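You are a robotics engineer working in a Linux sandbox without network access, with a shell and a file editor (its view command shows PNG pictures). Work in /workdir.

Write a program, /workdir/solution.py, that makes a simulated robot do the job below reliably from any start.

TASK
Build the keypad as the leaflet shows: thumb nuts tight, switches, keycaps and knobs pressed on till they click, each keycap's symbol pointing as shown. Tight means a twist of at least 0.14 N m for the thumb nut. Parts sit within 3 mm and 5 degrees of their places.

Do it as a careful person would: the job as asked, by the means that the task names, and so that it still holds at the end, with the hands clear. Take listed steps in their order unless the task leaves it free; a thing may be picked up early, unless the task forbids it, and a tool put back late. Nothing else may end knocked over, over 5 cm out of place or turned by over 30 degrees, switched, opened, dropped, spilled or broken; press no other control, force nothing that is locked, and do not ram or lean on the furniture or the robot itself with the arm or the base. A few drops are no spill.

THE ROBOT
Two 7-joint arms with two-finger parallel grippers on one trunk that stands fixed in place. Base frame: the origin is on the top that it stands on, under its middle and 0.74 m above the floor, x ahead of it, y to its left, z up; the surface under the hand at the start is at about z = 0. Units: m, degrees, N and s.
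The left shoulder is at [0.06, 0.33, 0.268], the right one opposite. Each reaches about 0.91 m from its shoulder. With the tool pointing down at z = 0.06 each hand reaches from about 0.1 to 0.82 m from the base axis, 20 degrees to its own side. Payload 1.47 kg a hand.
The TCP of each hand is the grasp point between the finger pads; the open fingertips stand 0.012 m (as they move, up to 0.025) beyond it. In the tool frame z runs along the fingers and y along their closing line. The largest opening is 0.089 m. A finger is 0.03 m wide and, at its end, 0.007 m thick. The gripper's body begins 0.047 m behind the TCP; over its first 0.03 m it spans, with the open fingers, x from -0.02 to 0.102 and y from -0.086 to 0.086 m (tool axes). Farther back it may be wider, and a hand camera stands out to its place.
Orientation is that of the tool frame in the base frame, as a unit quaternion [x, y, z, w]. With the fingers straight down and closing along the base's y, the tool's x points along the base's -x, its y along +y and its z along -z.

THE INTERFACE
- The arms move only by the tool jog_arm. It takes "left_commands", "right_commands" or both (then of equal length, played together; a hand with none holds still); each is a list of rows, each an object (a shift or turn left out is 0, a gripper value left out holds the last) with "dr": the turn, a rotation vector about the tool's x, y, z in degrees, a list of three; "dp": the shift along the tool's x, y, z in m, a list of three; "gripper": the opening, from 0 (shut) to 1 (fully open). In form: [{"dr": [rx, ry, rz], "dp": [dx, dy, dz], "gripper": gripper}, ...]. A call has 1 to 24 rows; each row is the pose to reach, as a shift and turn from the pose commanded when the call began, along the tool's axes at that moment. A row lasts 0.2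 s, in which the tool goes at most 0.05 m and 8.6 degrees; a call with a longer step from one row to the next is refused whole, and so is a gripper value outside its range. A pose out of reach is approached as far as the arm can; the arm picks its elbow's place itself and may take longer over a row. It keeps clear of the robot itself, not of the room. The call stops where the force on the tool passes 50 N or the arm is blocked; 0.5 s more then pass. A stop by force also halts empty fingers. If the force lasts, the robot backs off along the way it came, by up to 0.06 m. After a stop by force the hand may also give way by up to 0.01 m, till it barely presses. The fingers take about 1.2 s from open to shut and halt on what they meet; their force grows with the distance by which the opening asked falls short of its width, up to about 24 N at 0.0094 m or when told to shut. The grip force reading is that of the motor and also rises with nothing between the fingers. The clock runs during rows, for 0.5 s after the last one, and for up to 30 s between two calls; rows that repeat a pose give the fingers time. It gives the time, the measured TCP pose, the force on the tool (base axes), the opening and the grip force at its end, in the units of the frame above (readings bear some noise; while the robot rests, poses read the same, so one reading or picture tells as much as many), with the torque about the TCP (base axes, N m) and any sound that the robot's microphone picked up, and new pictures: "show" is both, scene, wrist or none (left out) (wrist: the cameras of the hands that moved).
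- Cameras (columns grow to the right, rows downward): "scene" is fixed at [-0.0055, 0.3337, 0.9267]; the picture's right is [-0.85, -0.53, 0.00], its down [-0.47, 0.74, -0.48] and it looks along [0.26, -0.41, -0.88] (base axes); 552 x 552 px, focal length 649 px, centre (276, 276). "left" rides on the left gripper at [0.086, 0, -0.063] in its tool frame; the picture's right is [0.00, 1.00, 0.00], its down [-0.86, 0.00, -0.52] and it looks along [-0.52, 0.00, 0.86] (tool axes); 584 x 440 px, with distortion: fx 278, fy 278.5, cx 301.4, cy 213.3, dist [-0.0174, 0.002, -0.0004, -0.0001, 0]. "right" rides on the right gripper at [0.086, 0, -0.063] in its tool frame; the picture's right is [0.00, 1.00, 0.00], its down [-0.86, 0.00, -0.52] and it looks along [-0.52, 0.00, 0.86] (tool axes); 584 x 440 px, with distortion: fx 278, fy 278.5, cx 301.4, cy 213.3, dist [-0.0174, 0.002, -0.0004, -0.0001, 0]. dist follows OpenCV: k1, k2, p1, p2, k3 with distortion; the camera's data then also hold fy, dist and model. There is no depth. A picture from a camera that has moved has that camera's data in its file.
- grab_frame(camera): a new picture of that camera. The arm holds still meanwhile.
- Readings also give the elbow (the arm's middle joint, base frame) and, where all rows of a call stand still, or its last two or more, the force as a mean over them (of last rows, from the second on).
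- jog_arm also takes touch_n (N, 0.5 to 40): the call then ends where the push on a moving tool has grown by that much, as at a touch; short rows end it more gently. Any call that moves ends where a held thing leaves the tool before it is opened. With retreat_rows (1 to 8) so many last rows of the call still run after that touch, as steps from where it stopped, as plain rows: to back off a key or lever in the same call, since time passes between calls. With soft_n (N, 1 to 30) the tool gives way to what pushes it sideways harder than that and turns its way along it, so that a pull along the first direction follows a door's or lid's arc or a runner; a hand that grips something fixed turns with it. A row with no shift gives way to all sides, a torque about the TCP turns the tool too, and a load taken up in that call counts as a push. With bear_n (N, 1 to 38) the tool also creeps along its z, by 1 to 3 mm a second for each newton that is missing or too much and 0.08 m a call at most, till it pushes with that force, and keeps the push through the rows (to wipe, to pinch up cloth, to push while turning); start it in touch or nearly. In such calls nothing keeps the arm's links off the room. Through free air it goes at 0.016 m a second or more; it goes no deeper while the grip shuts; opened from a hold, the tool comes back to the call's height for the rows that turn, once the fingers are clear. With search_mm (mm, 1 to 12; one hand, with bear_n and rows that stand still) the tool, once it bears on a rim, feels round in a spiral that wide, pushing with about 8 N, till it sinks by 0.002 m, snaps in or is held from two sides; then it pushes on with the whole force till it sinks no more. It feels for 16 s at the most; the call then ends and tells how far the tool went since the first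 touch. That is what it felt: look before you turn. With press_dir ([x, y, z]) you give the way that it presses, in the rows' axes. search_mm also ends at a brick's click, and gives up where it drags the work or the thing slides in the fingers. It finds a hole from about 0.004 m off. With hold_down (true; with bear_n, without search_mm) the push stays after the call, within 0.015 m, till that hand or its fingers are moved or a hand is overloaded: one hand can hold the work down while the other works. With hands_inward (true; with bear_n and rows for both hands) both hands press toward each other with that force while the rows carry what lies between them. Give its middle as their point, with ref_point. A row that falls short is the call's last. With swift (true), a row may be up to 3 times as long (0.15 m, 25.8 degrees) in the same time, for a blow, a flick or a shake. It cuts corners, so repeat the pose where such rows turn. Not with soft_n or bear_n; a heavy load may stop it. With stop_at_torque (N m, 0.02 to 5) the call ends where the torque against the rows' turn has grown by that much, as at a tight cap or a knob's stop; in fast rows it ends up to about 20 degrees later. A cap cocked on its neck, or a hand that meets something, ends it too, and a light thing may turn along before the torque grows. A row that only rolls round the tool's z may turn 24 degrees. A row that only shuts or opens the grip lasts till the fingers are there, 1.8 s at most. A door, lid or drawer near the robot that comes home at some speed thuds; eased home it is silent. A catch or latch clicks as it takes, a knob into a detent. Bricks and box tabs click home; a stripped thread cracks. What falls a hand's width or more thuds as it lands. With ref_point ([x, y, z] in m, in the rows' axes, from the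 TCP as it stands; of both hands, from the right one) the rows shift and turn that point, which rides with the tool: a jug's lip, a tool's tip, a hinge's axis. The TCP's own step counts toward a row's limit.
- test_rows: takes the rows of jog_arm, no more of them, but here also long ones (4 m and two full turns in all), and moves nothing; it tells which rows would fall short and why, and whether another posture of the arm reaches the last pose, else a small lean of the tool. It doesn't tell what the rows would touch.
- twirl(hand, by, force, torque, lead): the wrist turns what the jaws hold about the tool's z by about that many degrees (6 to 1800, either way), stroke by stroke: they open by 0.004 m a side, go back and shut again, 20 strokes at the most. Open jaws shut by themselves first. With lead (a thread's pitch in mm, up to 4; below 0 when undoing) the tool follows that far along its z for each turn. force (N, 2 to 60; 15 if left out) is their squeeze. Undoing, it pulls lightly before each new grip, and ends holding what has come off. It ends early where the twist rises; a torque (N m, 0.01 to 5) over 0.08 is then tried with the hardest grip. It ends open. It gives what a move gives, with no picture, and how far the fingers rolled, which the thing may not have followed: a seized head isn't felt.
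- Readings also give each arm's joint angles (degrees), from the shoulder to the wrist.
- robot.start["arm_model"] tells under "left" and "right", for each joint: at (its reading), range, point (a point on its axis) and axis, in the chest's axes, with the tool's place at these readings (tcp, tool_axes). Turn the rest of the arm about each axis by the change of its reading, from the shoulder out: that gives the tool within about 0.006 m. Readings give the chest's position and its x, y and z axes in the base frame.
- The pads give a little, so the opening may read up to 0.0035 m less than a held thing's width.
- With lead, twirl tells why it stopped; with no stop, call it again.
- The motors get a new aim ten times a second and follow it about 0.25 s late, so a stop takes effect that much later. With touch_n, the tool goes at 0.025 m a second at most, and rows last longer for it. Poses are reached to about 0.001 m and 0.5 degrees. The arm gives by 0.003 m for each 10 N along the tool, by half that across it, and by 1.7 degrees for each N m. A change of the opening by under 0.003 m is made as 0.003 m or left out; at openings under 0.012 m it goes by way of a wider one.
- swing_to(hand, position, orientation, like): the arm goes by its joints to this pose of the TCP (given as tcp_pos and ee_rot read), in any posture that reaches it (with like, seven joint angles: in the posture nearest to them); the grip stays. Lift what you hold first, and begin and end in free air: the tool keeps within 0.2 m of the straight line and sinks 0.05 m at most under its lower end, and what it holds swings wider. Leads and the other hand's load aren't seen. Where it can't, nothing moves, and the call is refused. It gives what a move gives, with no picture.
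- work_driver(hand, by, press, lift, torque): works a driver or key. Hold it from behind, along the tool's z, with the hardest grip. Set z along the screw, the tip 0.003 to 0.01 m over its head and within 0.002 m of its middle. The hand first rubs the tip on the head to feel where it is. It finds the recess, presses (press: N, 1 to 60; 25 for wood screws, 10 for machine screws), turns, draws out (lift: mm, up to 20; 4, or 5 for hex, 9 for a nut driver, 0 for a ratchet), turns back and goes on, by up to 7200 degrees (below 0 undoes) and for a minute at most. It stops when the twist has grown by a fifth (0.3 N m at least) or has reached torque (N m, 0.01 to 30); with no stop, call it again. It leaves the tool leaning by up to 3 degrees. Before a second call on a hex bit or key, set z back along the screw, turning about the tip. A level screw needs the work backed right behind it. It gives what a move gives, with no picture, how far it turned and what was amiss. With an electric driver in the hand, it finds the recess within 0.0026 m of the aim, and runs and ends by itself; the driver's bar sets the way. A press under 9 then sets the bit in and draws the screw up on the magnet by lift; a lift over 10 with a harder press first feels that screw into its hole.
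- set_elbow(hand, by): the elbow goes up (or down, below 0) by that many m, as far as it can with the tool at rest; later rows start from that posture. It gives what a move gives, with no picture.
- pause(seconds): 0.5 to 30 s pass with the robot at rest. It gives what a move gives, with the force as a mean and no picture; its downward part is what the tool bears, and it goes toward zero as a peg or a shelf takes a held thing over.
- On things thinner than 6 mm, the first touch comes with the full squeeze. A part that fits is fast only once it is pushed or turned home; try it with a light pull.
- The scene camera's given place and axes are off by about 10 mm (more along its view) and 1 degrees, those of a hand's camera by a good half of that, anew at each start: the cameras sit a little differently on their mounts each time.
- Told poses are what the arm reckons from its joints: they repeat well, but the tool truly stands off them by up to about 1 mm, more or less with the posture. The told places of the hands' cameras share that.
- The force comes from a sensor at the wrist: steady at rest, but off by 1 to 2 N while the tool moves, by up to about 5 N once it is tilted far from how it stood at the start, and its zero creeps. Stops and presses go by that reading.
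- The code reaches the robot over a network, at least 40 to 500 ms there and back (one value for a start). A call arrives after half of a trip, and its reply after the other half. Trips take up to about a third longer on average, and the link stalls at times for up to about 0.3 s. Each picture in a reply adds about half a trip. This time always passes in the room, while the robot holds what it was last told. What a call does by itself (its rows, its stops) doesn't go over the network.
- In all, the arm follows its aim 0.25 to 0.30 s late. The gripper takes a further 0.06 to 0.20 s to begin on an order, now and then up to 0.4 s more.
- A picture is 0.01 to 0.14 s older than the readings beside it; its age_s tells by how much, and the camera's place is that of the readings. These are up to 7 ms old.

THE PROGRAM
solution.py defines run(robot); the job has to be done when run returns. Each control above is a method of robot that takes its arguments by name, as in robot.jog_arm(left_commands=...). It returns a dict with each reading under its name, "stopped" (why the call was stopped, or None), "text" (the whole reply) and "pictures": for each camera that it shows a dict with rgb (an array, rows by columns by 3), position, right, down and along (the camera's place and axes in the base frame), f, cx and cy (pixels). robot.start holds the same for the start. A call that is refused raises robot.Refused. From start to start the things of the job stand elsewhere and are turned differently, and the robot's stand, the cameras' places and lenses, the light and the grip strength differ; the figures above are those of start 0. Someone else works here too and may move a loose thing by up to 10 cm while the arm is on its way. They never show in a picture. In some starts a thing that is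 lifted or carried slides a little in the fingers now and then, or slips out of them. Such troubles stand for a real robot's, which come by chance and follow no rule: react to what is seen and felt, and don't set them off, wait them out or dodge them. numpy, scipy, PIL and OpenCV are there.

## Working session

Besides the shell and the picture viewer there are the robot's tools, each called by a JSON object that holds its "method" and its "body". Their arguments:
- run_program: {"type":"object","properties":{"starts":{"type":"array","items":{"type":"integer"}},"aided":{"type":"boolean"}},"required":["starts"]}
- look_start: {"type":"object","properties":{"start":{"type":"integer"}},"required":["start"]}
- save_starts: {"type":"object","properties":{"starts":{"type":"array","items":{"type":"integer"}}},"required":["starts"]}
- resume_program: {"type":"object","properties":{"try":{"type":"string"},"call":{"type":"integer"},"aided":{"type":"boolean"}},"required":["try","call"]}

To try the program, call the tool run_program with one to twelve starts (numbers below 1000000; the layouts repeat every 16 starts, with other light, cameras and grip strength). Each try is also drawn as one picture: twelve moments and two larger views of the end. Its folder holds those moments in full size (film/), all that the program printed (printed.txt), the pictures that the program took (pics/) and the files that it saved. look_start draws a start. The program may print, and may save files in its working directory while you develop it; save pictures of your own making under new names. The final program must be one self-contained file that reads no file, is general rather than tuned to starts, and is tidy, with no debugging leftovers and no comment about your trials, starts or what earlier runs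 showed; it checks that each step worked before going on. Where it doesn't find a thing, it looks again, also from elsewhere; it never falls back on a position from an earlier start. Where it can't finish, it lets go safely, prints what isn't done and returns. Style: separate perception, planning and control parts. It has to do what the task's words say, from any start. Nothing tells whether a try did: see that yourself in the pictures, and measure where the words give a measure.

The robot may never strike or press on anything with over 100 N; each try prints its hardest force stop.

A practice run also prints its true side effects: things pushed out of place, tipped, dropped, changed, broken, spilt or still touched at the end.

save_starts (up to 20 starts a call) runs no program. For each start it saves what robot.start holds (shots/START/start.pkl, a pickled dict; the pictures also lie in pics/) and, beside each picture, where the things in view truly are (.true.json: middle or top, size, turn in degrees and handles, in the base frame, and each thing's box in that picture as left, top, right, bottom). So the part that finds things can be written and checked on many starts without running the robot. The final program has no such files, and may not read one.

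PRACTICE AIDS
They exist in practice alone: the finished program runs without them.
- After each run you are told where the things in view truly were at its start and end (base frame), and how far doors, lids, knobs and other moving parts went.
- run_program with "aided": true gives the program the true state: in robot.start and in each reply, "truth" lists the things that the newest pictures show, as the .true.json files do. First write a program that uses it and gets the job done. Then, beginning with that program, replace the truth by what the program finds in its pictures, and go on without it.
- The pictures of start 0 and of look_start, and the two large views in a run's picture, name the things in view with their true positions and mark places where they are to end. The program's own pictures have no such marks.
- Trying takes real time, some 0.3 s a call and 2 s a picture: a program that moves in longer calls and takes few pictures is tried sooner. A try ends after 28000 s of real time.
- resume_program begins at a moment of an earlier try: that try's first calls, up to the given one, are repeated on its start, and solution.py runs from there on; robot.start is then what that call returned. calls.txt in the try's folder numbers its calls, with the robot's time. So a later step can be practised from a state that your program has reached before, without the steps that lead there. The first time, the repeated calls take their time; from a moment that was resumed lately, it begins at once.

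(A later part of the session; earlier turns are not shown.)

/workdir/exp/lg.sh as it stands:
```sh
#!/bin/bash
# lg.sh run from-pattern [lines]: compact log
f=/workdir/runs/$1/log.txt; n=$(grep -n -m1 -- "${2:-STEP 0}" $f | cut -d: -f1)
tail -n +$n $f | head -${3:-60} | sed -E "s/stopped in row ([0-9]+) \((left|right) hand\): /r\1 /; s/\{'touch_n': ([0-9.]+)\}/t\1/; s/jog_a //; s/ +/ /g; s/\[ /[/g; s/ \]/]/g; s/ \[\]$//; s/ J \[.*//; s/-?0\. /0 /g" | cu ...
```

```bash
cd /workdir; cp -r src exp/src_027; grep END runs/027*/log.txt; exp/lg.sh 027_start10 "STEP 5" 400 190 | grep -v "short\|swing\|t4 z\|track True" | head -112
```

```text
runs/027_start1/log.txt:[1108 1837s v251] END real 2006 cpu 293
runs/027_start10/log.txt:[996 1481s v224] END real 1662 cpu 176
runs/027_start2/log.txt:[527 1005s v125] END real 1025 cpu 142
[181 215s v47] STEP 5 start_nut ('nut', -84, 0) call 181
[185 226s v47] CHOOSE nut [197.18 -83.68 -0.02 0.] left fit cost 0.0 head 90 wrist 162 tilt 0 open 36 spin 90 span 0.360
[190 234s v48] closer nut True sup 0.50 d [-0.77 1.03 0.02 0 0 -0.] z 0.0 col 1.00 true d[0.59 -1.34 0.5] yaw -128.0 tilt 0
[193 236s v49] closer nut True sup 0.72 d [0.39 -0.67 -0.06 0 0 0.] z -0.1 col 0.87 true d[0.2 -0.68 0.56] yaw -128.0 tilt 0
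[196 240s v50] inhand nut rest sup 0.85 d(tool) [-0.08 -0.02 -0.] [0 0 0.] true d[-0.02 -0.7 0.56] yaw -128.0 tilt 0
[197 241s v50] l {} z 83.4 F [-0.3, 0.1, 0.4] w 0.0 part [-47.88 -106.58 55.71 0.24 0.08 88.89] ['r2 the held thing left the tool']
[197 241s v50] SETBACK the nut slipped out of the fingers
[250 292s v66] inspect nut none
[250 292s v66] SURVEY 3 cpu 8 views 16 case [304.09 -128.99 -0.46 -88.93] missing {} odd
[251 292s v66] CHOOSE nut [205.75 -86.52 -0.02 -0.] right fit cost 0.0 head 90 wrist 31 tilt 0 open 36 spin 90 span 0.208
[255 303s v67] closer nut True sup 0.71 d [-0.11 0.04 0.02 0 0 -0.] z 0.0 col 0.97 true d[0.35 -0.52 0.5] yaw -130.0 tilt 0
[258 305s v68] closer nut True sup 0.74 d [0.01 0.16 0.07 0 0 -0.] z 0.1 col 0.57 true d[0.34 -0.68 0.43] yaw -130.0 tilt 0
[261 310s v69] inhand nut rest sup 0.84 d(tool) [0.27 -0.08 -0.] [0 0 0.] true d[-0.4 -0.5 0.43] yaw -130.0 tilt 0
[266 315s v70] inhand nut air sup 0.86 d(tool) [0 0 -0.21] [0.11 -0.69 -0.] true d[-0.24 -0.16 0.11] yaw -129.0 tilt 0
[267 317s v70] r t3 z 59.9 F [1.1, 1.7, -2.3] w 22.0 part [-84.31 -0.51 31.5 -0.24 0.08 89.88] ['r6 touch']
[268 376s v70] twirl r {'by': 900.0, 'torque': 0.2} z 58.6 F [0.2, 0.2, 0.1] w 34.1 ['fingers rolled: 900.0', 'strokes: 6']
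[276 384s v71] track False sup 0.10 d [0 0 0 0.] z -0.2
[276 384s v71] SETBACK the keypad isn't where it was
[329 436s v87] track False sup 0.17 d [0 0 0 0.] z -0.2
[329 436s v87] inspect nut [0.27 -0.09 2.5 0 0 0.] sup 0.70 col 0.94 true d[-0.06 -0.03 0.38] yaw 48.0 tilt 0
[329 436s v87] SURVEY 4 cpu 51 views 16 case [298.6 -122.51 -0.38 -86.27] missing {} odd [('red', array([544.95, -137.47, 53.71, 10.97, -45.17, -86.74]))]
[333 472s v88] inspect nut [0.8 -0.24 3.31 0 0 0.] sup 0.78 col 0.87 true d[0.23 0.25 0.02] yaw 48.0 tilt 0
[336 538s v88] twirl l {'by': 1000.0, 'torque': 0.2} z 56.0 F [-0.4, 0.2, 0.3] w 33.5 ['fingers rolled: 1000.0', 'strokes: 7']
[341 544s v89] inspect nut [0.75 0.09 1.08 0 0 -0.] sup 0.76 col 0.82 true d[0.11 -0.42 0.15] yaw 124.0 tilt 0
[344 566s v89] twirl l {'by': 262.4947775393745, 'torque': 0.2} z 54.6 F [-0.2, 0.3, 0.4] w 34.1 ['fingers rolled: 262.0', 'strokes: 3']
[349 571s v90] inspect nut [0.69 0.12 0.19 0 0 -0.] sup 0.80 col 0.42 true d[0.67 -0.07 0.09] yaw -139.0 tilt 0
[349 571s v90] STEP 6 start_nut ('nut', 84, 0) call 349
[353 576s v90] CHOOSE nut [218.66 -315.16 0 0.] right move cost 5.9 head 60 wrist 54 tilt 24 open 36 spin 0 span 0.163
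[357 584s v91] closer nut True sup 0.54 d [-0.07 0.05 0 0 0 0.] z 0.0 col 0.94 true d[0.4 0.1 0.5] yaw -77.0 tilt 0
[360 588s v92] closer nut True sup 0.59 d [-0.07 -0.01 0 0 0 0.] z -0.0 col 0.95 true d[0.47 0.12 0.5] yaw -77.0 tilt 0
[363 591s v93] inhand nut rest sup 0.73 d(tool) [-0.05 -0.04 -0.02] [0 0 -0.] true d[0.46 0.13 0.5] yaw -77.0 tilt 0
[368 602s v93] r t2 z 30.4 F [0.2, 0.1, 0.6] w 22.0 part [16.2 -82.65 0.68 0.18 0.06 131.17] ['r8 touch']
[370 604s v93] SET DOWN nut [215.65 -141.96 0 0 0 45.15] 
[371 604s v93] CHOOSE nut [215.65 -141.96 0 45.15] right fit cost 0.0 head -75 wrist 235 tilt 0 open 36 spin 120 span 0.168
[376 614s v94] closer nut True sup 0.67 d [-0.25 -0.24 0 0 0 0.] z 0.0 col 0.97 true d[0.36 0.3 0.5] yaw -31.0 tilt 0
[379 617s v95] closer nut True sup 0.75 d [0.06 0.07 -0.07 0 0 -0.] z -0.1 col 0.96 true d[0.36 0.21 0.56] yaw -31.0 tilt 0
[382 621s v96] inhand nut rest sup 0.73 d(tool) [-0.4 -0.02 0.] [0 0 -0.] true d[-0.14 0.55 0.56] yaw -31.0 tilt 0
[387 625s v97] inhand nut air sup 0.71 d(tool) [0 0 0.08] [-0.18 0.22 0.] true d[0.43 0.58 0.24] yaw -42.0 tilt 0
[388 627s v97] r t3 z 60.2 F [0.8, -0.1, -1.0] w 21.7 part [84. -0.32 30.49 0.08 0.08 119.8] ['r6 touch']
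[389 679s v97] twirl r {'by': 900.0, 'torque': 0.2} z 58.9 F [0.4, 0.1, 0.0] w 33.5 ['fingers rolled: 900.0', 'strokes: 6']
[394 682s v98] inspect nut [0.83 -0.43 2.8 0 0 -0.] sup 0.74 col 0.81 true d[-0.33 0.01 -0.03] yaw 141.0 tilt 0
[397 746s v98] twirl r {'by': 1000.0, 'torque': 0.2} z 55.1 F [0.5, 0.1, 0.0] w 33.2 ['fingers rolled: 980.0', 'strokes: 6']
[422 764s v99] inspect nut [0.4 -0.11 0.41 0 0 -0.] sup 0.71 col 0.96 true d[0.23 0.32 0.1] yaw -113.0 tilt 0
[422 764s v99] STEP 7 tighten_nuts None call 422
[426 769s v100] inspect nut [0.41 -0.44 0.3 0 0 -0.] sup 0.73 col 0.94 true d[0.46 0.38 0.19] yaw -113.0 tilt 0
[429 799s v100] twirl r {'by': 810.2664351893695, 'torque': 0.2} z 54.7 F [0.2, -0.1, -0.3] w 33.2 ['fingers rolled: 312.0', 'strokes: 4', 'stopped: the twist at the wrist rose to the torque
[434 804s v101] inspect nut [0.49 -0.36 -0.2 0 0 -0.] sup 0.74 col 0.96 true d[0.19 0.13 -0.03] yaw -68.0 tilt 0
[438 808s v102] inspect nut [-0.28 0.05 0.4 0 0 -0.] sup 0.75 col 0.94 true d[-0.46 -0.16 0.13] yaw -139.0 tilt 0
[441 824s v102] twirl r {'by': 853.4535343029803, 'torque': 0.2} z 55.6 F [0.3, -0.1, 0.0] w 32.5 ['fingers rolled: 1.0', 'strokes: 2', 'stopped: the twist at the wrist rose to the torque as
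[446 826s v103] inspect nut [-0.06 0.06 0.06 0 0 0.] sup 0.74 col 0.96 true d[-0.05 -0.48 0.14] yaw -152.0 tilt 0
[450 830s v104] inspect nut [0.48 -0.32 -0.03 0 0 -0.] sup 0.74 col 0.96 true d[0.2 0.49 -0.22] yaw -68.0 tilt 0
[453 845s v104] twirl r {'by': 659.3911460217984, 'torque': 0.2} z 55.7 F [0.2, 0.0, 0.0] w 32.5 ['fingers rolled: 1.0', 'strokes: 2', 'stopped: the twist at the wrist rose to the torque ask
[458 848s v105] inspect nut [0.29 -0.34 0.13 0 0 0.] sup 0.76 col 0.92 true d[0.07 0.05 -0.51] yaw -73.0 tilt 0
[458 848s v105] STEP 8 click_on ('switch', -52, 18) call 458
[459 848s v105] CHOOSE switch [305.91 -303.99 -0.01 42.67] right fit cost 0.0 head 43 wrist 37 tilt 0 open 28 spin 180 span 0.172
[464 857s v106] closer switch True sup 0.62 d [0.16 -0.22 0.02 0 0 -0.96] z 0.0 col 0.85 true d[-0.17 0.05 0.49] yaw -48.0 tilt 0
[467 860s v107] closer switch True sup 0.59 d [0.2 -0.05 0.03 0 0 -0.17] z 0.0 col 0.86 true d[-0.35 -0.05 0.46] yaw -48.0 tilt 0
[470 863s v108] inhand switch rest sup 0.61 d(tool) [-0.14 -0.04 -0.] [0 0 -0.51] true d[-0.48 -0.05 0.46] yaw -48.0 tilt 1
[475 869s v109] inhand switch air sup 0.76 d(tool) [0 0 -0.02] [0.07 0.78 0.27] true d[0.45 -1.04 0.04] yaw 4.0 tilt 1
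[476 871s v109] r t3 z 56.7 F [0.1, 0.0, -0.2] w 13.6 part [-52.33 17.99 24.7 0.08 0.08 -179.98] ['r6 touch']
[477 872s v109] r t7 z 55.3 F [-0.1, -0.5, 1.0] w 13.6 part [-52.22 18.18 23.3 0.08 -0.08 -179.98] ['r2 touch']
[478 875s v109] r {'bear_n': 22} z 53.8 F [-7.2, -7.8, 22.2] w 13.6 part [-52.51 18.42 21.81 -0.09 -0.24 -179.98] ['heard: snap']
[481 877s v110] inspect switch [-0.13 0.14 0.28 0 0 1.36] sup 0.62 col 0.44 true d[-0.31 -0.47 -0.79] yaw 4.0 tilt 0
[481 877s v110] STEP 9 click_on ('switch', -24, 18) call 481
[482 877s v110] CHOOSE switch [263.86 62.14 -0.01 0.76] right fit cost 0.0 head 91 wrist 28 tilt 0 open 28 spin 90 span 0.366
[486 882s v111] closer switch True sup 0.67 d [-0.05 -0.12 0.01 0 0 1.36] z 0.0 col 0.86 true d[0.18 -0.01 0.5] yaw -88.0 tilt 0
[489 884s v112] closer switch True sup 0.59 d [-0.01 0.1 0.04 0 0 1.06] z 0.0 col 0.66 true d[0.2 -0.11 0.46] yaw -88.0 tilt 0
[492 888s v113] inhand switch rest sup 0.62 d(tool) [-0.67 -0.06 0.] [0 0 0.16] true d[0.63 -0.92 0.46] yaw -86.0 tilt 0
[497 892s v114] inhand switch air sup 0.78 d(tool) [0 0 0.31] [0.02 1.09 -0.32] true d[0.01 -0.43 0.37] yaw -86.0 tilt 0
[498 894s v114] r t3 z 54.0 F [0.1, -0.2, 0.8] w 13.6 part [-24.17 17.86 23.13 -0.08 -0.08 90.23] ['r6 touch']
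[499 896s v114] r {'bear_n': 22} z 52.6 F [-6.7, -6.8, 20.7] w 13.6 part [-24.43 17.85 21.73 -0.33 -0.31 90.23] ['heard: snap']
[502 899s v115] inspect switch [0.04 0.1 0.48 0 0 1.44] sup 0.58 col 0.38 true d[-0.55 -0.39 -0.88] yaw -86.0 tilt 0
[502 899s v115] STEP 10 click_on ('switch', 4, 18) call 502
[503 899s v115] CHOOSE switch [374.63 -71.79 0 45.43] right fit cost 0.1 head -45 wrist 276 tilt 0 open 28 spin 90 span 0.331
[508 908s v116] closer switch True sup 0.61 d [-0.47 0.13 0 0 0 -0.11] z 0.0 col 0.85 true d[-0.21 0.03 0.5] yaw -44.0 tilt 0
[511 911s v117] closer switch False sup 0.43 d [0 0 0 0 0 -0.] z 0.0 col 0.83 true d[-0.21 0.03 0.5] yaw -44.0 tilt 0
[511 911s v117] SETBACK the switch isn't where it was
[565 962s v133] inspect switch none
[565 962s v133] SURVEY 5 cpu 12 views 16 case [296.7 -120.63 -0.72 -86.14] missing {} odd
[569 978s v133] CHOOSE switch [266.7 152.13 0.01 1.76] left fit cost 0.4 head 92 wrist 132 tilt 0 open 28 spin 90 span 0.197
[573 985s v134] closer switch True sup 0.71 d [-0.17 -0.2 -0.01 0 0 0.16] z 0.0 col 0.85 true d[0.46 0.08 0.5] yaw 1.0 tilt 0
[576 988s v135] closer switch True sup 0.66 d [-0.02 0.1 0.04 0 0 -0.39] z 0.0 col 0.61 true d[0.48 -0.02 0.46] yaw 1.0 tilt 0
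[579 991s v136] inhand switch rest sup 0.65 d(tool) [-0.62 0.01 -0.] [0 0 0.2] true d[0.05 -0.62 0.46] yaw 2.0 tilt 0
[584 996s v137] inhand switch air sup 0.78 d(tool) [0 0 0.2] [-0.02 0.96 -0.27] true d[0.16 -0.75 0.15] yaw 4.0 tilt 0
[585 998s v137] l t3 z 56.5 F [-0.4, 0.4, 0.6] w 13.6 part [3.88 18.13 24.64 0.09 0.24 90.23] ['r6 touch']
[586 999s v137] l t7 z 56.4 F [-0.6, 0.3, 0.7] w 13.6 part [3.88 18.03 24.54 0.09 0.24 90.23] ['r2 touch']
[588 1002s v137] l t3 z 57.8 F [-0.1, 0.5, 0.7] w 13.6 part [4.82 18.68 25.94 0.09 0.24 90.23] ['r5 touch']
[589 1003s v137] l t7 z 57.6 F [-0.2, 0.3, 0.6] w 13.6 part [4.62 18.69 25.74 0.09 0.24 90.23] ['r2 touch']
[591 1005s v137] l t3 z 54.7 F [-0.5, -0.1, 0.8] w 13.6 part [3.58 18.05 22.84 0.09 0.24 90.23] ['r5 touch']
[592 1008s v137] l {'bear_n': 22} z 53.4 F [-5.8, 6.9, 19.5] w 13.6 part [3.86 17.85 21.54 -0.08 0.08 90.23] ['heard: snap']
[595 1010s v138] inspect switch [-0.04 -0.19 0.58 0 0 -0.6] sup 0.66 col 0.46 true d[-0.13 -0.23 -0.68] yaw 4.0 tilt 0
[595 1010s v138] STEP 11 click_on ('switch', -52, -18) call 595
[596 1010s v138] CHOOSE switch [288.93 18.5 0 63.71] left fit cost 0.1 head 64 wrist 117 tilt 0 open 28 spin 180 span 0.311
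[600 1014s v139] closer switch True sup 0.64 d [0.29 -0.23 0 0 0 0.95] z 0.0 col 0.86 true d[0.74 -0.65 0.5] yaw -114.0 tilt 0
[603 1018s v140] closer switch True sup 0.64 d [-0.06 -0.19 -0.04 0 0 1.03] z -0.0 col 0.88 true d[0.59 -0.52 0.53] yaw -114.0 tilt 0
[606 1022s v141] inhand switch rest sup 0.64 d(tool) [-0.13 0.03 -0.] [0 0 -0.64] true d[0.24 -0.46 0.53] yaw -115.0 tilt 0
[611 1026s v142] inhand switch air sup 0.76 d(tool) [0 0 0.21] [-0.15 1.14 0.53] true d[-0.01 -0.66 0.35] yaw -86.0 tilt 0
[612 1028s v142] l t3 z 55.9 F [-0.6, 0.0, 0.6] w 13.6 part [-51.84 -17.77 24.73 0.08 0.08 179.82] ['r6 touch']
[613 1029s v142] l t7 z 54.4 F [-0.4, 0.2, 1.0] w 13.6 part [-51.94 -17.77 23.23 0.08 0.08 179.82] ['r2 touch']
[614 1032s v142] l {'bear_n': 22} z 53.1 F [-5.4, 8.6, 20.6] w 13.6 part [-51.94 -17.96 21.93 -0.07 0.25 179.9] ['heard: snap']
[617 1035s v143] inspect switch [0 -0.2 0.26 0 0 -1.24] sup 0.66 col 0.47 true d[0.84 -0.43 -0.07] yaw -86.0 tilt 0
[617 1035s v143] STEP 12 click_on ('switch', -24, -18) call 617
[618 1035s v143] CHOOSE switch [373.77 -72.17 0 46.43] left fit cost 0.4 head 136 wrist 188 tilt 0 open 28 spin 90 span 0.434
[622 1039s v144] closer switch True sup 0.62 d [1.18 0.05 0 0 0 0.56] z 0.0 col 0.85 true d[-0.55 -0.72 0.5] yaw -44.0 tilt 0
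[625 1041s v145] closer switch True sup 0.71 d [-0.39 0.04 0.02 0 0 -0.65] z 0.0 col 0.87 true d[-0.25 -0.46 0.48] yaw -44.0 tilt 0
[628 1045s v146] inhand switch rest sup 0.55 d(tool) [-0.16 -0.23 -0.] [0 0 0.15] true d[-0.14 -0.51 0.48] yaw -43.0 tilt 0
[633 1049s v147] inhand switch air sup 0.78 d(tool) [0 0 -0.12] [0.5 0.17 -0.41] true d[-0.86 -0.35 -0.34] yaw -86.0 tilt 0
[634 1051s v147] l t3 z 54.8 F [-0.6, 0.0, 0.8] w 13.6 part [-24.01 -18.03 22.74 -0.01 -0.16 90.12] ['r6 touch']
[635 1054s v147] l {'bear_n': 22} z 53.4 F [-6.1, 10.0, 22.0] w 13.6 part [-24.11 -18.22 21.34 -0.16 0.01 90.12] ['heard: snap']
[638 1056s v148] inspect switch [-0.11 -0.22 0.16 0 0 -1.09] sup 0.68 col 0.47 true d[-0.08 -0.22 -0.34] yaw -86.0 tilt 0
[638 1056s v148] STEP 13 click_on ('switch', 4, -18) call 638
[639 1056s v148] CHOOSE switch [103.65 198.2 0.01 72.27] left move cost 5.5 head 72 wrist 144 tilt 24 open 30 spin 0 span 0.160
```

View /workdir/runs/027_start10/film.png

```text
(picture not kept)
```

```bash
cd /workdir && ls && wc -l src/*.py && cat exp/dev.py && cat exp/lg.sh && cat exp/mk.sh
```

```text
__pycache__
exp
pics
runs
shots
solution.py
src
start0
v
  192 src/a_geometry.py
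  224 src/b_models.py
  259 src/c_views.py
  306 src/d_detection.py
  229 src/d_room.py
  315 src/e_planning.py
  171 src/f_control.py
  445 src/g_job.py
 2141 total

# ---------------------------------------------------------------- development only
import pickle, os, time, traceback
np.set_printoptions(suppress=True, linewidth=220, precision=2)
KIND={'keypad case':'case','switch plate':'plate','circuit board':'board','brass weight':'weight','key switch':'switch','thumb nut':'nut','dial knob':'knob'}
def kind_of(t): return KIND.get(t['name'],t['name'].split()[0])
class Spy:
    def __init__(s, robot):
        s.r=robot; s.start=robot.start; s.Refused=robot.Refused; s.n=0; s.truth=robot.start.get('truth'); s.t=0
    def __getattr__(s, name):
        f=getattr(s.r,name)
        def call(**kw):
            s.n+=1
            try: r=f(**kw)
            except s.Refused as e: log('REFUSED',name,str(e)[:200]); raise
            if r.get('truth'): s.truth=r['truth']
            s.t=r.get('t',s.t)
            if name=='test_rows':
                if 'every row is in reach' not in r['text']: log('  short',re.sub(r'hand would fall short: row [\d, ]+ \(| \(1 is at the shoulder\)','',re.sub(r'\s+',' ',r['text']))[:80])
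            elif name!='grab_frame':
                ex=[l.replace("the force on the tool changed by as much as was asked; the commanded pose now lies on the row's line, as far along as the tool got",'touch').replace('; the commanded pose is now the measured one','') for l in r['text'].split('\n') if not l.startswith(('left_','right_','chest','t:','left joints','right joints'))]
                h=kw.get('hand') or ('left' if 'left_commands' in kw else 'right')
                if ex or 'bear_n' in kw or 'touch_n' in kw or name!='jog_arm':
                    a=JOB.arms[h]; s_=''
                    if a.load and JOB.room.case is not None:
                        P=make_pose(Rotation.from_quat(r[h+'_ee_rot']).as_matrix(),r[h+'_tcp_pos']); s_='part %s'%pp(invert(JOB.room.case.pose)@P@a.load.held)
                    log('  ',name[:5],h[0],{k:v for k,v in kw.items() if 'commands' not in k and k not in('hand','lead','like','position','orientation')},'z %.1f'%(r[h+'_tcp_pos'][2]*1e3),'F',r[h+'_wrist_force'],'w %.1f'%(1e3*r[h+'_grip_width']),s_,[x[:200] for x in ex])
            return r
        return call
SPY=JOB=None; LOG=open('log.txt','w'); NV=[0]
def log(*a): print(f'[{SPY.n} {SPY.t:.0f}s v{NV[0]-1}]',*a,file=LOG,flush=True)
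def pp(p): return np.r_[p[:3,3]*1e3,rotation_vector(p@turn('z',-yaw_of(p)))[:2],yaw_of(p)]
def near_truth(part):
    T=[t for t in SPY.truth or [] if kind_of(t)==part.kind]
    if not T: return ''
    t=min(T,key=lambda t:np.linalg.norm(t['centre']-part.middle[:3,3])); return 'true d%s yaw %s tilt %s'%((t['centre']-part.middle[:3,3])*1e3,t['yaw'],t['tilt'])
def room_state(r):
    P=lambda p: None if p is None else (p.kind,p.pose)
    return dict(case=P(r.case),fitted=[SITES.index(s) for s in r.fitted],loose=[P(p) for p in r.loose],on_site=P(r.on_site),failed=list(r.failed_grasps),mirages=list(r.mirages))
def hook(cls,name,after=None,before=None):
    f=getattr(cls,name) if not isinstance(cls,dict) else cls[name]
    def g(*a,**k):
        c=before(*a,**k) if before else None
        r=f(*a,**k)
        if after: after(r,c,*a,**k)
        return r
    if isinstance(cls,dict): cls[name]=g
    else: setattr(cls,name,g)
def _look(v,c,a):
    v.index=NV[0]; NV[0]+=1; L=a.load
    pickle.dump(dict(pic=v.picture,hand=a.hand,tool=v.tool,opening=v.opening,mount=a.lens.mount,grey=a.lens.grey,truth=SPY.truth,n=SPY.n,room=room_state(JOB.room),load=L and (L.part.kind,L.held,L.seen),joints=a.reading('joint angles')),open(f'view{v.index:03d}.pkl','wb'))
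hook(Arm,'look',_look)
def _closer(r,c,p,views,bl): log('  closer',p.kind,r,'sup %.2f'%support(p.shape,p.pose,views,bl),'d',pp(invert(c)@p.pose),'z %.1f'%(p.pose[2,3]*1e3),'col %.2f'%colour_share(p,views,bl),near_truth(p),
    *(['turns',np.array([support(p.shape,p.pose@turn('z',y),views,bl) for y in (0,90,180,270)])] if p.kind in CAP_COLOURS else []))
hook(Part,'look_closer',_closer,lambda p,*a:p.pose)
def _track(r,c,room,views,guess=None,blockers=()): log('  track',r,'sup %.2f'%support(room.keypad,room.case.pose,views,blockers),'d',pp(invert(c)@room.case.pose)[[0,1,2,5]],'z %.1f'%(room.case.pose[2,3]*1e3))
hook(Room,'track_keypad',_track,lambda r,*a,**k:r.case.pose)
def _inspect(r,c,room,site,views): log('  inspect',site.kind,*(['none'] if r is None else [pp(invert(room.case.pose@site.seat)@r.pose),'sup %.2f'%support(r.shape,r.pose,views),'col %.2f'%colour_share(r,views),near_truth(r)]))
hook(Room,'inspect',_inspect)
def _inhand(r,c,part,held,view,resting): log('  inhand',part.kind,'rest' if resting else 'air','sup %.2f'%r[0],'d(tool)',(r[1][:3,3]-held[:3,3])*1e3,rotation_vector(r[1]@invert(held)),near_truth(Part(part.kind,view.tool@r[1])))
hook(globals(),'see_in_hand',_inhand)
def _survey(r,c,job,site=None):
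    room=job.room; log('SURVEY',job.surveys,'cpu %.0f'%(time.process_time()-c),'views',len(job.views),'case',room.case and pp(room.case.pose)[[0,1,2,5]],'missing',{k:room.missing(k) for k in COUNTS if room.missing(k)},'odd',[(p.kind,pp(p.pose)) for p in room.loose if tilt_of(p.pose)>3 or p.toppled or p.pose[2,3]>0.004])
    pickle.dump(dict(room=room_state(room),clutter=room.clutter,views=[v.index for v in job.views],lens={h:(a.lens.mount,a.lens.grey) for h,a in job.arms.items()}),open(f'survey{job.surveys}.pkl','wb'))
hook(Job,'survey',_survey,lambda *a:time.process_time())
def _choose(r,c,job,parts,site): p,g=r; log('CHOOSE',p.kind,pp(p.pose)[[0,1,2,5]],g.hand,g.purpose,'cost %.1f'%g.cost,'head %.0f wrist %.0f tilt %.0f'%(heading(g.tool),wrist_angle(g.hand,g.tool),tilt_of(g.tool)),'open %.0f'%(g.opening*1e3),'spin %.0f'%g.spin,'span %.3f'%stretch(g.hand,g.tool))
hook(Job,'choose',_choose)
hook(Job,'set_down',lambda r,c,job,arm,flip=False: log('SET DOWN',c.kind,pp(c.pose),'flip' if flip else ''),lambda job,arm,flip=False: arm.load.part)
hook(Job,'feel_top',lambda r,c,*a: log('  top %.1f'%r))
def _step(job,step,site=None):
    k=len(STEPS); STEPS.append(0); log('STEP',k,step.__name__,site and (site.kind,site.x,site.y),'call',SPY.n)
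    pickle.dump(dict(n=SPY.n,room=room_state(job.room),clutter=job.room.clutter,surveys=job.surveys,stale=job.stale,busy=job.busy_hand,arms={h:(a.aim,a.aim_samples,a.lens.mount,a.lens.grey) for h,a in job.arms.items()}),open(f'step{k:02d}.pkl','wb'))
STEPS=[]; hook(Job,'persist',None,_step)
_si=Setback.__init__
def _sinit(s,*a): _si(s,*a); log('SETBACK',*a)
Setback.__init__=_sinit
def load_room(room,d):
    P=lambda p: None if p is None else Part(*p)
    room.case,room.loose=P(d['case']),[P(p) for p in d['loose']]; room.failed_grasps,room.mirages=d['failed'],d['mirages']
    for i in d['fitted']: room.take_in(SITES[i])
    room.on_site=P(d['on_site'])
ATTEMPTS=4; RESUME=None; LAST=99; EXPERIMENT=None
_ji=Job.__init__
def _jinit(job,robot):
    global JOB; _ji(job,robot); JOB=job
    first=0
    if RESUME:
        first=RESUME[1]; d=pickle.load(open(f'/workdir/runs/{RESUME[0]}/step{first:02d}.pkl','rb')); SPY.n=d['n']; STEPS.extend([0]*first)
        load_room(job.room,d['room']); job.room.clutter=d['clutter']; job.surveys,job.stale,job.busy_hand=d['surveys'],d['stale'],d['busy']
        for h,a in job.arms.items(): a.aim,a.aim_samples,a.lens.mount,a.lens.grey=d['arms'][h]
    steps=list(job.steps())[first:LAST+1]; job.steps=lambda: steps
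    if EXPERIMENT: EXPERIMENT(job)
Job.__init__=_jinit
_run=run
def run(robot):
    global SPY; SPY=Spy(robot); t0=time.time()
    try: _run(SPY)
    except Exception: log(traceback.format_exc()); print(traceback.format_exc()[-900:])
    log('END real %.0f cpu %.0f'%(time.time()-t0,time.process_time()))
#!/bin/bash
# lg.sh run from-pattern [lines]: compact log
f=/workdir/runs/$1/log.txt; n=$(grep -n -m1 -- "${2:-STEP 0}" $f | cut -d: -f1)
tail -n +$n $f | head -${3:-60} | sed -E "s/stopped in row ([0-9]+) \((left|right) hand\): /r\1 /; s/\{'touch_n': ([0-9.]+)\}/t\1/; s/jog_a //; s/ +/ /g; s/\[ /[/g; s/ \]/]/g; s/ \[\]$//; s/ J \[.*//; s/-?0\. /0 /g" | cut -c1-${4:-200}
#!/bin/bash
# mk.sh ["python lines"]: development build; mk.sh final: the plain program
cd /workdir
if [ "$1" = final ]; then cat src/[a-g]_*.py > solution.py; else cat src/[a-g]_*.py exp/dev.py > solution.py; for l in "$@"; do if [ -f "$l" ]; then cat "$l"; else echo "$l"; fi >> solution.py; done; fi
python3 -m py_compile solution.py && python3 -m pyflakes solution.py 2>/dev/null | head
```

```bash
cd /workdir && cat src/g_job.py
```

```text
# ==========================================================================
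# The job
# ==========================================================================

# Poses of the left hand as x, y, z and heading; those of the right hand mirror them.
SURVEY = ((0.30, 0.33, 0.22, 100), (0.36, 0.25, 0.22, 30), (0.36, 0.03, 0.22, 0),
          (0.24, 0.14, 0.22, 100), (0.22, 0.22, 0.24, 180), (0.13, 0.11, 0.24, 190),
          (0.33, 0.06, 0.22, 200), (0.33, 0.08, 0.22, 265))
PARKING = (0.3, 0.5, 0.3, 120)
# Offsets at which a part is tried in its site: mm along the tool's x and y, degrees about its z.
FEELING = [(x, y, 0) for x, y in ((0, 0), (0.8, 0), (-0.8, 0), (0, 0.8), (0, -0.8), (1.6, 0),
                                  (-1.6, 0), (0.8, 0.8), (-0.8, -0.8), (0.8, -0.8), (-0.8, 0.8))]
WIDE_FEELING = [(0, 0, 0), (0, 0.6, -0.4), (0, -0.6, 0.4), (1, 0, 0), (-1, 0, 0), (0, 0.6, 0.4),
                (0, -0.6, -0.4), (0, 1.2, -0.8), (0, -1.2, 0.8)]
ATTEMPTS = 10
PRESS_FORCES = (22, 28, 34)
NUT_TORQUE = 0.2


def mirrored(hand, x, y, z, yaw):
    side = 1 if hand == "left" else -1
    return tool_pose((x, side * y, z), side * yaw)


class Job:
    def __init__(self, robot):
        self.arms = {hand: Arm(robot, hand) for hand in HANDS}
        self.room = Room()
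        self.views, self.surveys, self.stale = [], 0, True
        self.busy_hand = None

    # ---- Getting about and taking stock

    def straighten(self, arm):
        """Takes an empty hand high into the open air, and sets its arm's posture right."""
        place = open_air(arm.hand, arm.aim, 0.22)
        if not arm.follow(arm.route(arm.aim, place, Obstacles(self.room)) or []) or arm.aim[2, 3] < 0.2:
            arm.rise(max(0.22 - arm.aim[2, 3], 0))
        arm.swing(place)

    def park(self, arm):
        place = mirrored(arm.hand, *PARKING)
        if gap(arm.aim, place) > 0.01:
            obstacles = Obstacles(self.room)
            if not arm.route(arm.aim, place, obstacles):
                self.straighten(arm)
            arm.fly([place], obstacles)

    def use(self, hand):
        """The arm of that hand, in a good posture and with the other one out of its way."""
        arm, self.busy_hand = self.arms[hand], hand
        self.park(self.arms[HANDS[hand == "left"]])
        if arm.twisted:
            self.straighten(arm)
        return arm

    def survey(self, site=None):
        """Looks the table over with both hands, each time from slightly other places."""
        turns, rise = (0, 12, -12)[self.surveys % 3], (0, 0.02)[self.surveys // 3 % 2]
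        obstacles, views = Obstacles(self.room), {hand: [] for hand in HANDS}
        for hand in sorted(HANDS, key=lambda hand: hand != self.busy_hand):
            arm = self.use(hand)
            for x, y, z, yaw in SURVEY:
                way = arm.route(arm.aim, mirrored(hand, x, y, z + rise, yaw + turns), obstacles)
                if way and arm.follow(way):
                    if arm.opening < FULL_OPENING - 0.002:
                        arm.grip(FULL_OPENING)
                    views[hand].append(arm.look())
        self.views = views["left"] + views["right"]
        if not self.surveys:
            calibrate(views)
        self.room.read(self.views, site)
        if PLATE_SITE in self.room.fitted:
            for kind in filter(self.room.missing, SMALL):
                self.room.find_strays(kind, self.views)
        self.surveys, self.stale = self.surveys + 1, False

    def persist(self, step, site=None):
        """Runs a step till it works; after each setback, frees the hands and takes stock."""
        for _ in range(ATTEMPTS):
            try:
                if self.stale:
                    self.free_hands()
                    self.survey(site)
                step(site)
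                return True
            except Setback as setback:
                print(f"Trying again, as {setback}.")
                self.stale = True
        return False

    def free_hands(self):
        for arm in self.arms.values():
            if arm.aim[2, 3] < 0.09:
                arm.rise(0.04)
            if arm.load:
                self.set_down(arm)

    # ---- Taking parts and setting them down

    def choose(self, parts, site):
        """The best of the parts and the best grasp for it that an arm can really reach."""
        options = [(grasp, part) for part in parts for grasp in grasps(
            part, site, self.room, Obstacles(self.room, part), self.busy_hand)[:40]]
        obstacles = Obstacles(self.room)
        for grasp, part in sorted(options, key=lambda option: option[0].cost)[:40]:
            arm, above = self.use(grasp.hand), shift(z=HOVER) @ grasp.tool
            way = routes(arm.hand, arm.aim, above, arm.outline, obstacles)[0] + [grasp.tool, above]
            if grasp.purpose == "fit":
                goal = self.goal(site, grasp.spin, invert(grasp.tool) @ part.pose, site.z)
                way += routes(arm.hand, above, shift(z=HOVER) @ goal, arm.outline, obstacles)[0] + [goal]
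            if arm.reaches(way):
                return part, grasp
        raise Setback(f"no grasp for the {parts[0].kind} is in reach")

    def take(self, part, grasp):
        """Picks a part up; tells False, with the hand still empty, if it lies another way round."""
        arm, room, views = self.arms[grasp.hand], self.room, []
        obstacles, blockers, tool = Obstacles(room), room.blockers_near(part), grasp.tool
        arm.fly(lookouts(grasp, part, obstacles), obstacles)
        arm.grip(grasp.opening)
        for height in (0.02, None):
            before = part.middle
            views.append(arm.look())
            if not part.look_closer(views, blockers):
                room.mirages.append(before)
                raise Setback(f"the {part.kind} isn't where it was")
            if np.linalg.norm(rotation_vector(invert(before) @ part.middle)) > 25 and not part.toppled:
                return False
            tool = carried_along(tool, before, part.middle)
            if height:
                arm.move(shift(z=arm.aim[2, 3] - tool[2, 3]) @ tool)
                arm.move(shift(z=height) @ tool)
        room.failed_grasps.append(tool)
        if arm.creep([shift(z=0.017) @ tool, tool], 4):
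            if arm.pose[2, 3] - tool[2, 3] > 3 * MM:
                raise Setback(f"something is in the way of the fingers at the {part.kind}")
            arm.rise(0.7 * MM)
        arm.grip(0)
        if not 0.6 * grasp.width < arm.opening < grasp.width + 3 * MM:
            arm.release(0.012)
            raise Setback(f"the fingers didn't close on the {part.kind}")
        room.failed_grasps.pop()
        held = invert(tool) @ part.pose
        held[:3, 3] += (invert(arm.pose) @ tool)[:3, 3] * (1, 0, 1)
        quality, seen = see_in_hand(part, held, arm.look(), resting=True)
        if quality < 0.3 and grasp.purpose == "fit":
            arm.release(0.012)
            raise Setback(f"the {part.kind} doesn't sit right in the fingers")
        arm.load = Load(part, round(arm.opening, 3), seen if part.kind in WIDE else held, seen)
        room.take_away(part)
        arm.rise()
        return True

    def set_down(self, arm, flip=False):
        load, room = arm.load, self.room
        places = resting_places(load, arm.hand, arm.aim, room, flip)
        obstacles = Obstacles(room, load.part)
        while places:
            above = arm.fly([shift(z=0.03) @ place for place in places[:8]], obstacles)
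            goal = shift(z=-0.03) @ above
            arm.move(shift(z=0.02) @ goal)
            arm.creep([shift(z=-4 * MM) @ goal], 2)
            if arm.pose[2, 3] - goal[2, 3] < 6 * MM:
                break
            arm.rise(0.03)
            places = [place for place in places if gap(place, goal) > 0.04]
        pose = arm.pose @ load.held
        if flip or not load.part.toppled:
            middle = pose @ load.part.shape.middle
            pose = flat_pose(*middle[:2, 3], 0, heading(arm.pose) if flip else yaw_of(pose))
        load.part.pose = pose
        arm.release(0.012)
        arm.rise()
        if load.part is not room.case:
            room.loose.append(load.part)

    def move_aside(self, part):
        for cover in self.room.lying_on(part):
            self.move_aside(cover)
        part, grasp = self.choose([part], None)
        if self.take(part, grasp):
            self.set_down(self.arms[grasp.hand], grasp.purpose == "flip")

    def fetch(self, site):
        """Gets a part for a site into a hand, in a grip that can fit it: (arm, spin)."""
        room = self.room
        for _ in range(6):
            parts = [part for part in room.loose if part.kind == site.kind]
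            if not parts:
                raised = [part for part in room.loose if part.kind in ("board", "plate")
                          and part.corners[:, 2].max() > part.shape.size[2] + 4 * MM]
                if raised and self.surveys > 1:
                    self.move_aside(max(raised, key=lambda part: part.middle[2, 3]))
                raise Setback(f"no {site.kind} is in sight")
            free = [part for part in parts if not room.lying_on(part)]
            if not free:
                self.move_aside(room.lying_on(parts[0])[0])
                continue
            part, grasp = self.choose(free, site)
            if self.take(part, grasp):
                if grasp.purpose == "fit":
                    return self.arms[grasp.hand], grasp.spin
                self.set_down(self.arms[grasp.hand], grasp.purpose == "flip")
        raise Setback(f"the {site.kind} can't be held in a way to fit it")

    # ---- Working at the keypad

    def goal(self, site, spin, held, z):
        """The tool pose that holds a part over its site, with its foot at a height in mm."""
        return (self.room.case.pose @ shift(site.x * MM, site.y * MM, z * MM) @ turn("z", spin)
                @ invert(held))

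    def height(self, arm):
        """How many millimetres the foot of an arm's load is above that of the case."""
        return ((arm.pose @ arm.load.held)[2, 3] - self.room.case.pose[2, 3]) / MM

    def sight(self, arm):
        """Checks how the load sits in the fingers; gives the view, for what lies behind it."""
        load, view = arm.load, arm.look()
        quality, seen = see_in_hand(load.part, load.seen, view, resting=False)
        slide = invert(load.seen) @ seen
        distance, angle = np.linalg.norm(slide[:3, 3]), np.linalg.norm(rotation_vector(slide))
        if quality < 0.3:
            raise Setback(f"the {load.part.kind} has shifted in the fingers")
        if load.part.kind in WIDE or distance > 0.7 * MM or angle > 2.5:
            load.held, load.seen = load.held @ slide, seen
        view.hide_behind(load.part.shape, arm.pose @ load.held)
        return view

    def hover(self, arm, site, spin):
        """Brings the load over its site, with a fresh look at both on the way.

        A wide load hides the keypad, so the camera looks past it from either side.
        """
        def goal(z, aside=0.0):
            return shift(*aside * self.room.case.pose[:3, 1]) @ self.goal(site, spin, arm.load.held, z)

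        obstacles = Obstacles(self.room)
        if site.kind in WIDE:
            sides = sorted((goal(site.rim + 15, aside) for aside in (0.045, -0.045)),
                           key=lambda side: gap(side, arm.aim))
            safe = [side for side in sides if obstacles.risk(transform(side, arm.outline)) < 3]
            first = arm.fly(safe + [goal(site.rim + 15)], obstacles)
            views = [self.sight(arm)]
            if len(safe) == 2 and first is safe[0] and arm.reaches(straight_path(first, safe[1])):
                arm.move(safe[1])
                views.append(self.sight(arm))
            arm.move(goal(site.rim + 15))
        else:
            arm.fly([goal(52)], obstacles)
            arm.move(goal(site.rim + 8))
            views = [self.sight(arm)]
        if not self.room.track_keypad(views):
            raise Setback("the keypad isn't where it was")

    def lower(self, arm, site, spin):
        """Lets the load down till it bears in its site; on a rim, it feels round for the way in."""
        self.hover(arm, site, spin)
        for x, y, yaw in WIDE_FEELING if site.kind in WIDE else FEELING:
            def goal(z):
                return self.goal(site, spin, arm.load.held, z) @ flat_pose(x * MM, y * MM, 0, yaw)

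            arm.creep([goal(site.rim + 2.5), goal(site.z - 2)], 2 if site is WEIGHT_SITE else 3)
            if self.height(arm) > site.rim + 2.5:
                raise Setback(f"something lies in the way of the {site.kind}")
            if self.height(arm) > site.entered and site is not WEIGHT_SITE:
                arm.creep([goal(site.z - 2)], 7)
            if self.height(arm) <= site.entered:
                return
            arm.rise((site.rim + 3 - self.height(arm)) * MM)
        raise Setback(f"the {site.kind} doesn't find its way in")

    def over(self, site, z):
        """Takes an empty hand over a site, with its fingertips at z (mm); gives its arm."""
        def cost(option):
            hand, tool = option
            return (fitting_cost(hand, tool, 0.022, self.room, obstacles)
                    + (hand != self.busy_hand)
                    + abs(wrist_angle(hand, tool) - wrist_angle(hand, self.arms[hand].aim)) / 300)

        obstacles = Obstacles(self.room)
        options = [(hand, self.room.case.pose @ tool_pose(
            (site.x * MM, site.y * MM, z * MM + tip_reach(0.02)), yaw))
            for hand in HANDS for yaw in range(0, 360, 90)]
        for hand, tool in sorted(options, key=cost):
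            arm = self.use(hand)
            way = arm.route(arm.aim, tool, obstacles)
            if way and arm.follow(way):
                return arm
        raise Setback(f"the place of the {site.kind} is out of reach")

    def check(self, arm, site):
        """Looks at a site from where the hand is: the part there, with its offset from the seat."""
        view, room = arm.look(), self.room
        cover = [] if site in room.fitted else Part(site.kind, room.case.pose @ site.seat).blockers
        if site.kind in SMALL and not room.track_keypad([view], blockers=cover):
            raise Setback("the keypad isn't where it was")
        part = room.inspect(site, [view])
        if part is None:
            raise Setback(f"the {site.kind} isn't in its place")
        if site not in room.fitted:
            room.on_site = part
        return invert(room.case.pose @ site.seat) @ part.pose

    def feel_top(self, arm, lowest):
        """Shuts the empty fingers and lets them down; gives the height (mm) at which they touch."""
        def tips():
            return (arm.pose[2, 3] - tip_reach(0) - self.room.case.pose[2, 3]) / MM

        arm.grip(0)
        arm.creep([shift(z=(lowest - tips()) * MM) @ arm.aim], 3)
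        return tips()

    def lies_flat(self, arm, site):
        """Whether a large part is home; the weight looks too much like its pocket, and is felt."""
        if site is not WEIGHT_SITE:
            offset = self.check(arm, site)
            return np.linalg.norm(offset[:3, 3]) < 2.5 * MM and tilt_of(offset) < 2
        arm = self.over(site, 38)
        top = self.feel_top(arm, CASE_TOP - 5)
        arm.rise()
        return abs(top - CASE_TOP) < 2.4

    def clear_keypad(self):
        if self.room.case is None:
            raise Setback("the case isn't in sight")
        for part in self.room.lying_on(self.room.case):
            self.move_aside(part)

    # ---- The steps of the leaflet

    def place_case(self, _):
        self.clear_keypad()
        if not workable(self.room.case.pose, self.room):
            self.move_aside(self.room.case)
            self.survey()

    def lay_in(self, site):
        room = self.room
        if room.on_site is None:
            self.clear_keypad()
            arm, spin = self.fetch(site)
            self.lower(arm, site, spin)
            arm.release(0.012)
            arm.rise()
        else:
            arm = self.over(site, 80)
        if not self.lies_flat(arm, site):
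            self.survey(site)
            if room.on_site:
                part, room.on_site = room.on_site, None
                room.loose.append(part)
                self.move_aside(part)
            raise Setback(f"the {site.kind} didn't lie flat in its place")
        room.take_in(site)

    def screw(self, site, tighten):
        """Turns a nut down till it is just short of its seat, or till it is tight."""
        tight = False
        for _ in range(8):
            arm = self.over(site, 55)
            arm.grip(0.032)
            rest = self.check(arm, site)[2, 3] / MM
            if tight and rest < 1.5 or not tighten and rest < 1:
                return
            tips = (site.z + rest + SMALL_HOLDS["nut"][0]) * MM + tip_reach(0.022)
            tool = self.room.case.pose @ tool_pose(
                (site.x * MM, site.y * MM, tips), heading(invert(self.room.case.pose) @ arm.pose))
            arm.move(shift(z=0.016) @ tool)
            if arm.creep([shift(z=0.013) @ tool, tool], 4):
                raise Setback("something is in the way of the fingers at the nut")
            turns = (rest + (1.5 if tighten else -0.5)) / NUT_PITCH
            tight = arm.twirl(min(360 * turns, 1000), NUT_TORQUE)
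            arm.rise(0.025)
        raise Setback("a nut doesn't run down")

    def start_nut(self, site):
        if self.room.on_site is None:
            self.clear_keypad()
            arm, spin = self.fetch(site)
            self.lower(arm, site, spin)
            arm.twirl(900, NUT_TORQUE)
            arm.rise(0.025)
        self.screw(site, tighten=False)
        self.room.take_in(site)

    def tighten_nuts(self, _):
        for site in (NUT_SITES[1], NUT_SITES[0], NUT_SITES[1]):
            self.screw(site, tighten=True)

    def click_on(self, site):
        room = self.room
        if room.on_site is None:
            self.clear_keypad()
            arm, spin = self.fetch(site)
            self.lower(arm, site, spin)
            clicked = arm.reports("snap") or any(map(arm.press, PRESS_FORCES))
            arm.release(0.007)
        else:
            arm = self.over(site, 60)
            self.feel_top(arm, site.z)
            clicked = any(map(arm.press, PRESS_FORCES))
            arm.rise(0.01)
            arm.grip(0.03)
        arm.rise(0.03)
        offset = self.check(arm, site)
        if not clicked and offset[2, 3] > 0.6 * MM:
            raise Setback(f"the {site.kind} didn't click")
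        room.take_in(site)

    def steps(self):
        yield "the case", self.place_case, None
        for site in (WEIGHT_SITE, BOARD_SITE, PLATE_SITE):
            yield f"the {site.kind}", self.lay_in, site
        yield "a look at what the large parts hid", self.survey, None
        for site in NUT_SITES:
            yield "a thumb nut", self.start_nut, site
        yield "tightening the thumb nuts", self.tighten_nuts, None
        for site in CLICK_SITES:
            yield f"a {site.kind}" + " keycap" * (site.kind in CAP_COLOURS), self.click_on, site

    def build(self):
        """Goes through the steps; gives the names of those that aren't done."""
        steps = list(self.steps())
        while steps and self.persist(*steps[0][1:]):
            steps.pop(0)
        return [name for name, _, _ in steps]

    def withdraw(self):
        self.free_hands()
        for arm in self.arms.values():
            self.park(arm)


def run(robot):
    job = Job(robot)
    undone = job.build()
    try:
        job.withdraw()
    except Setback as setback:
        print(f"The hands aren't clear, as {setback}.")
    print("Not done: " + ", ".join(undone) if undone else "The keypad is built.")
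```

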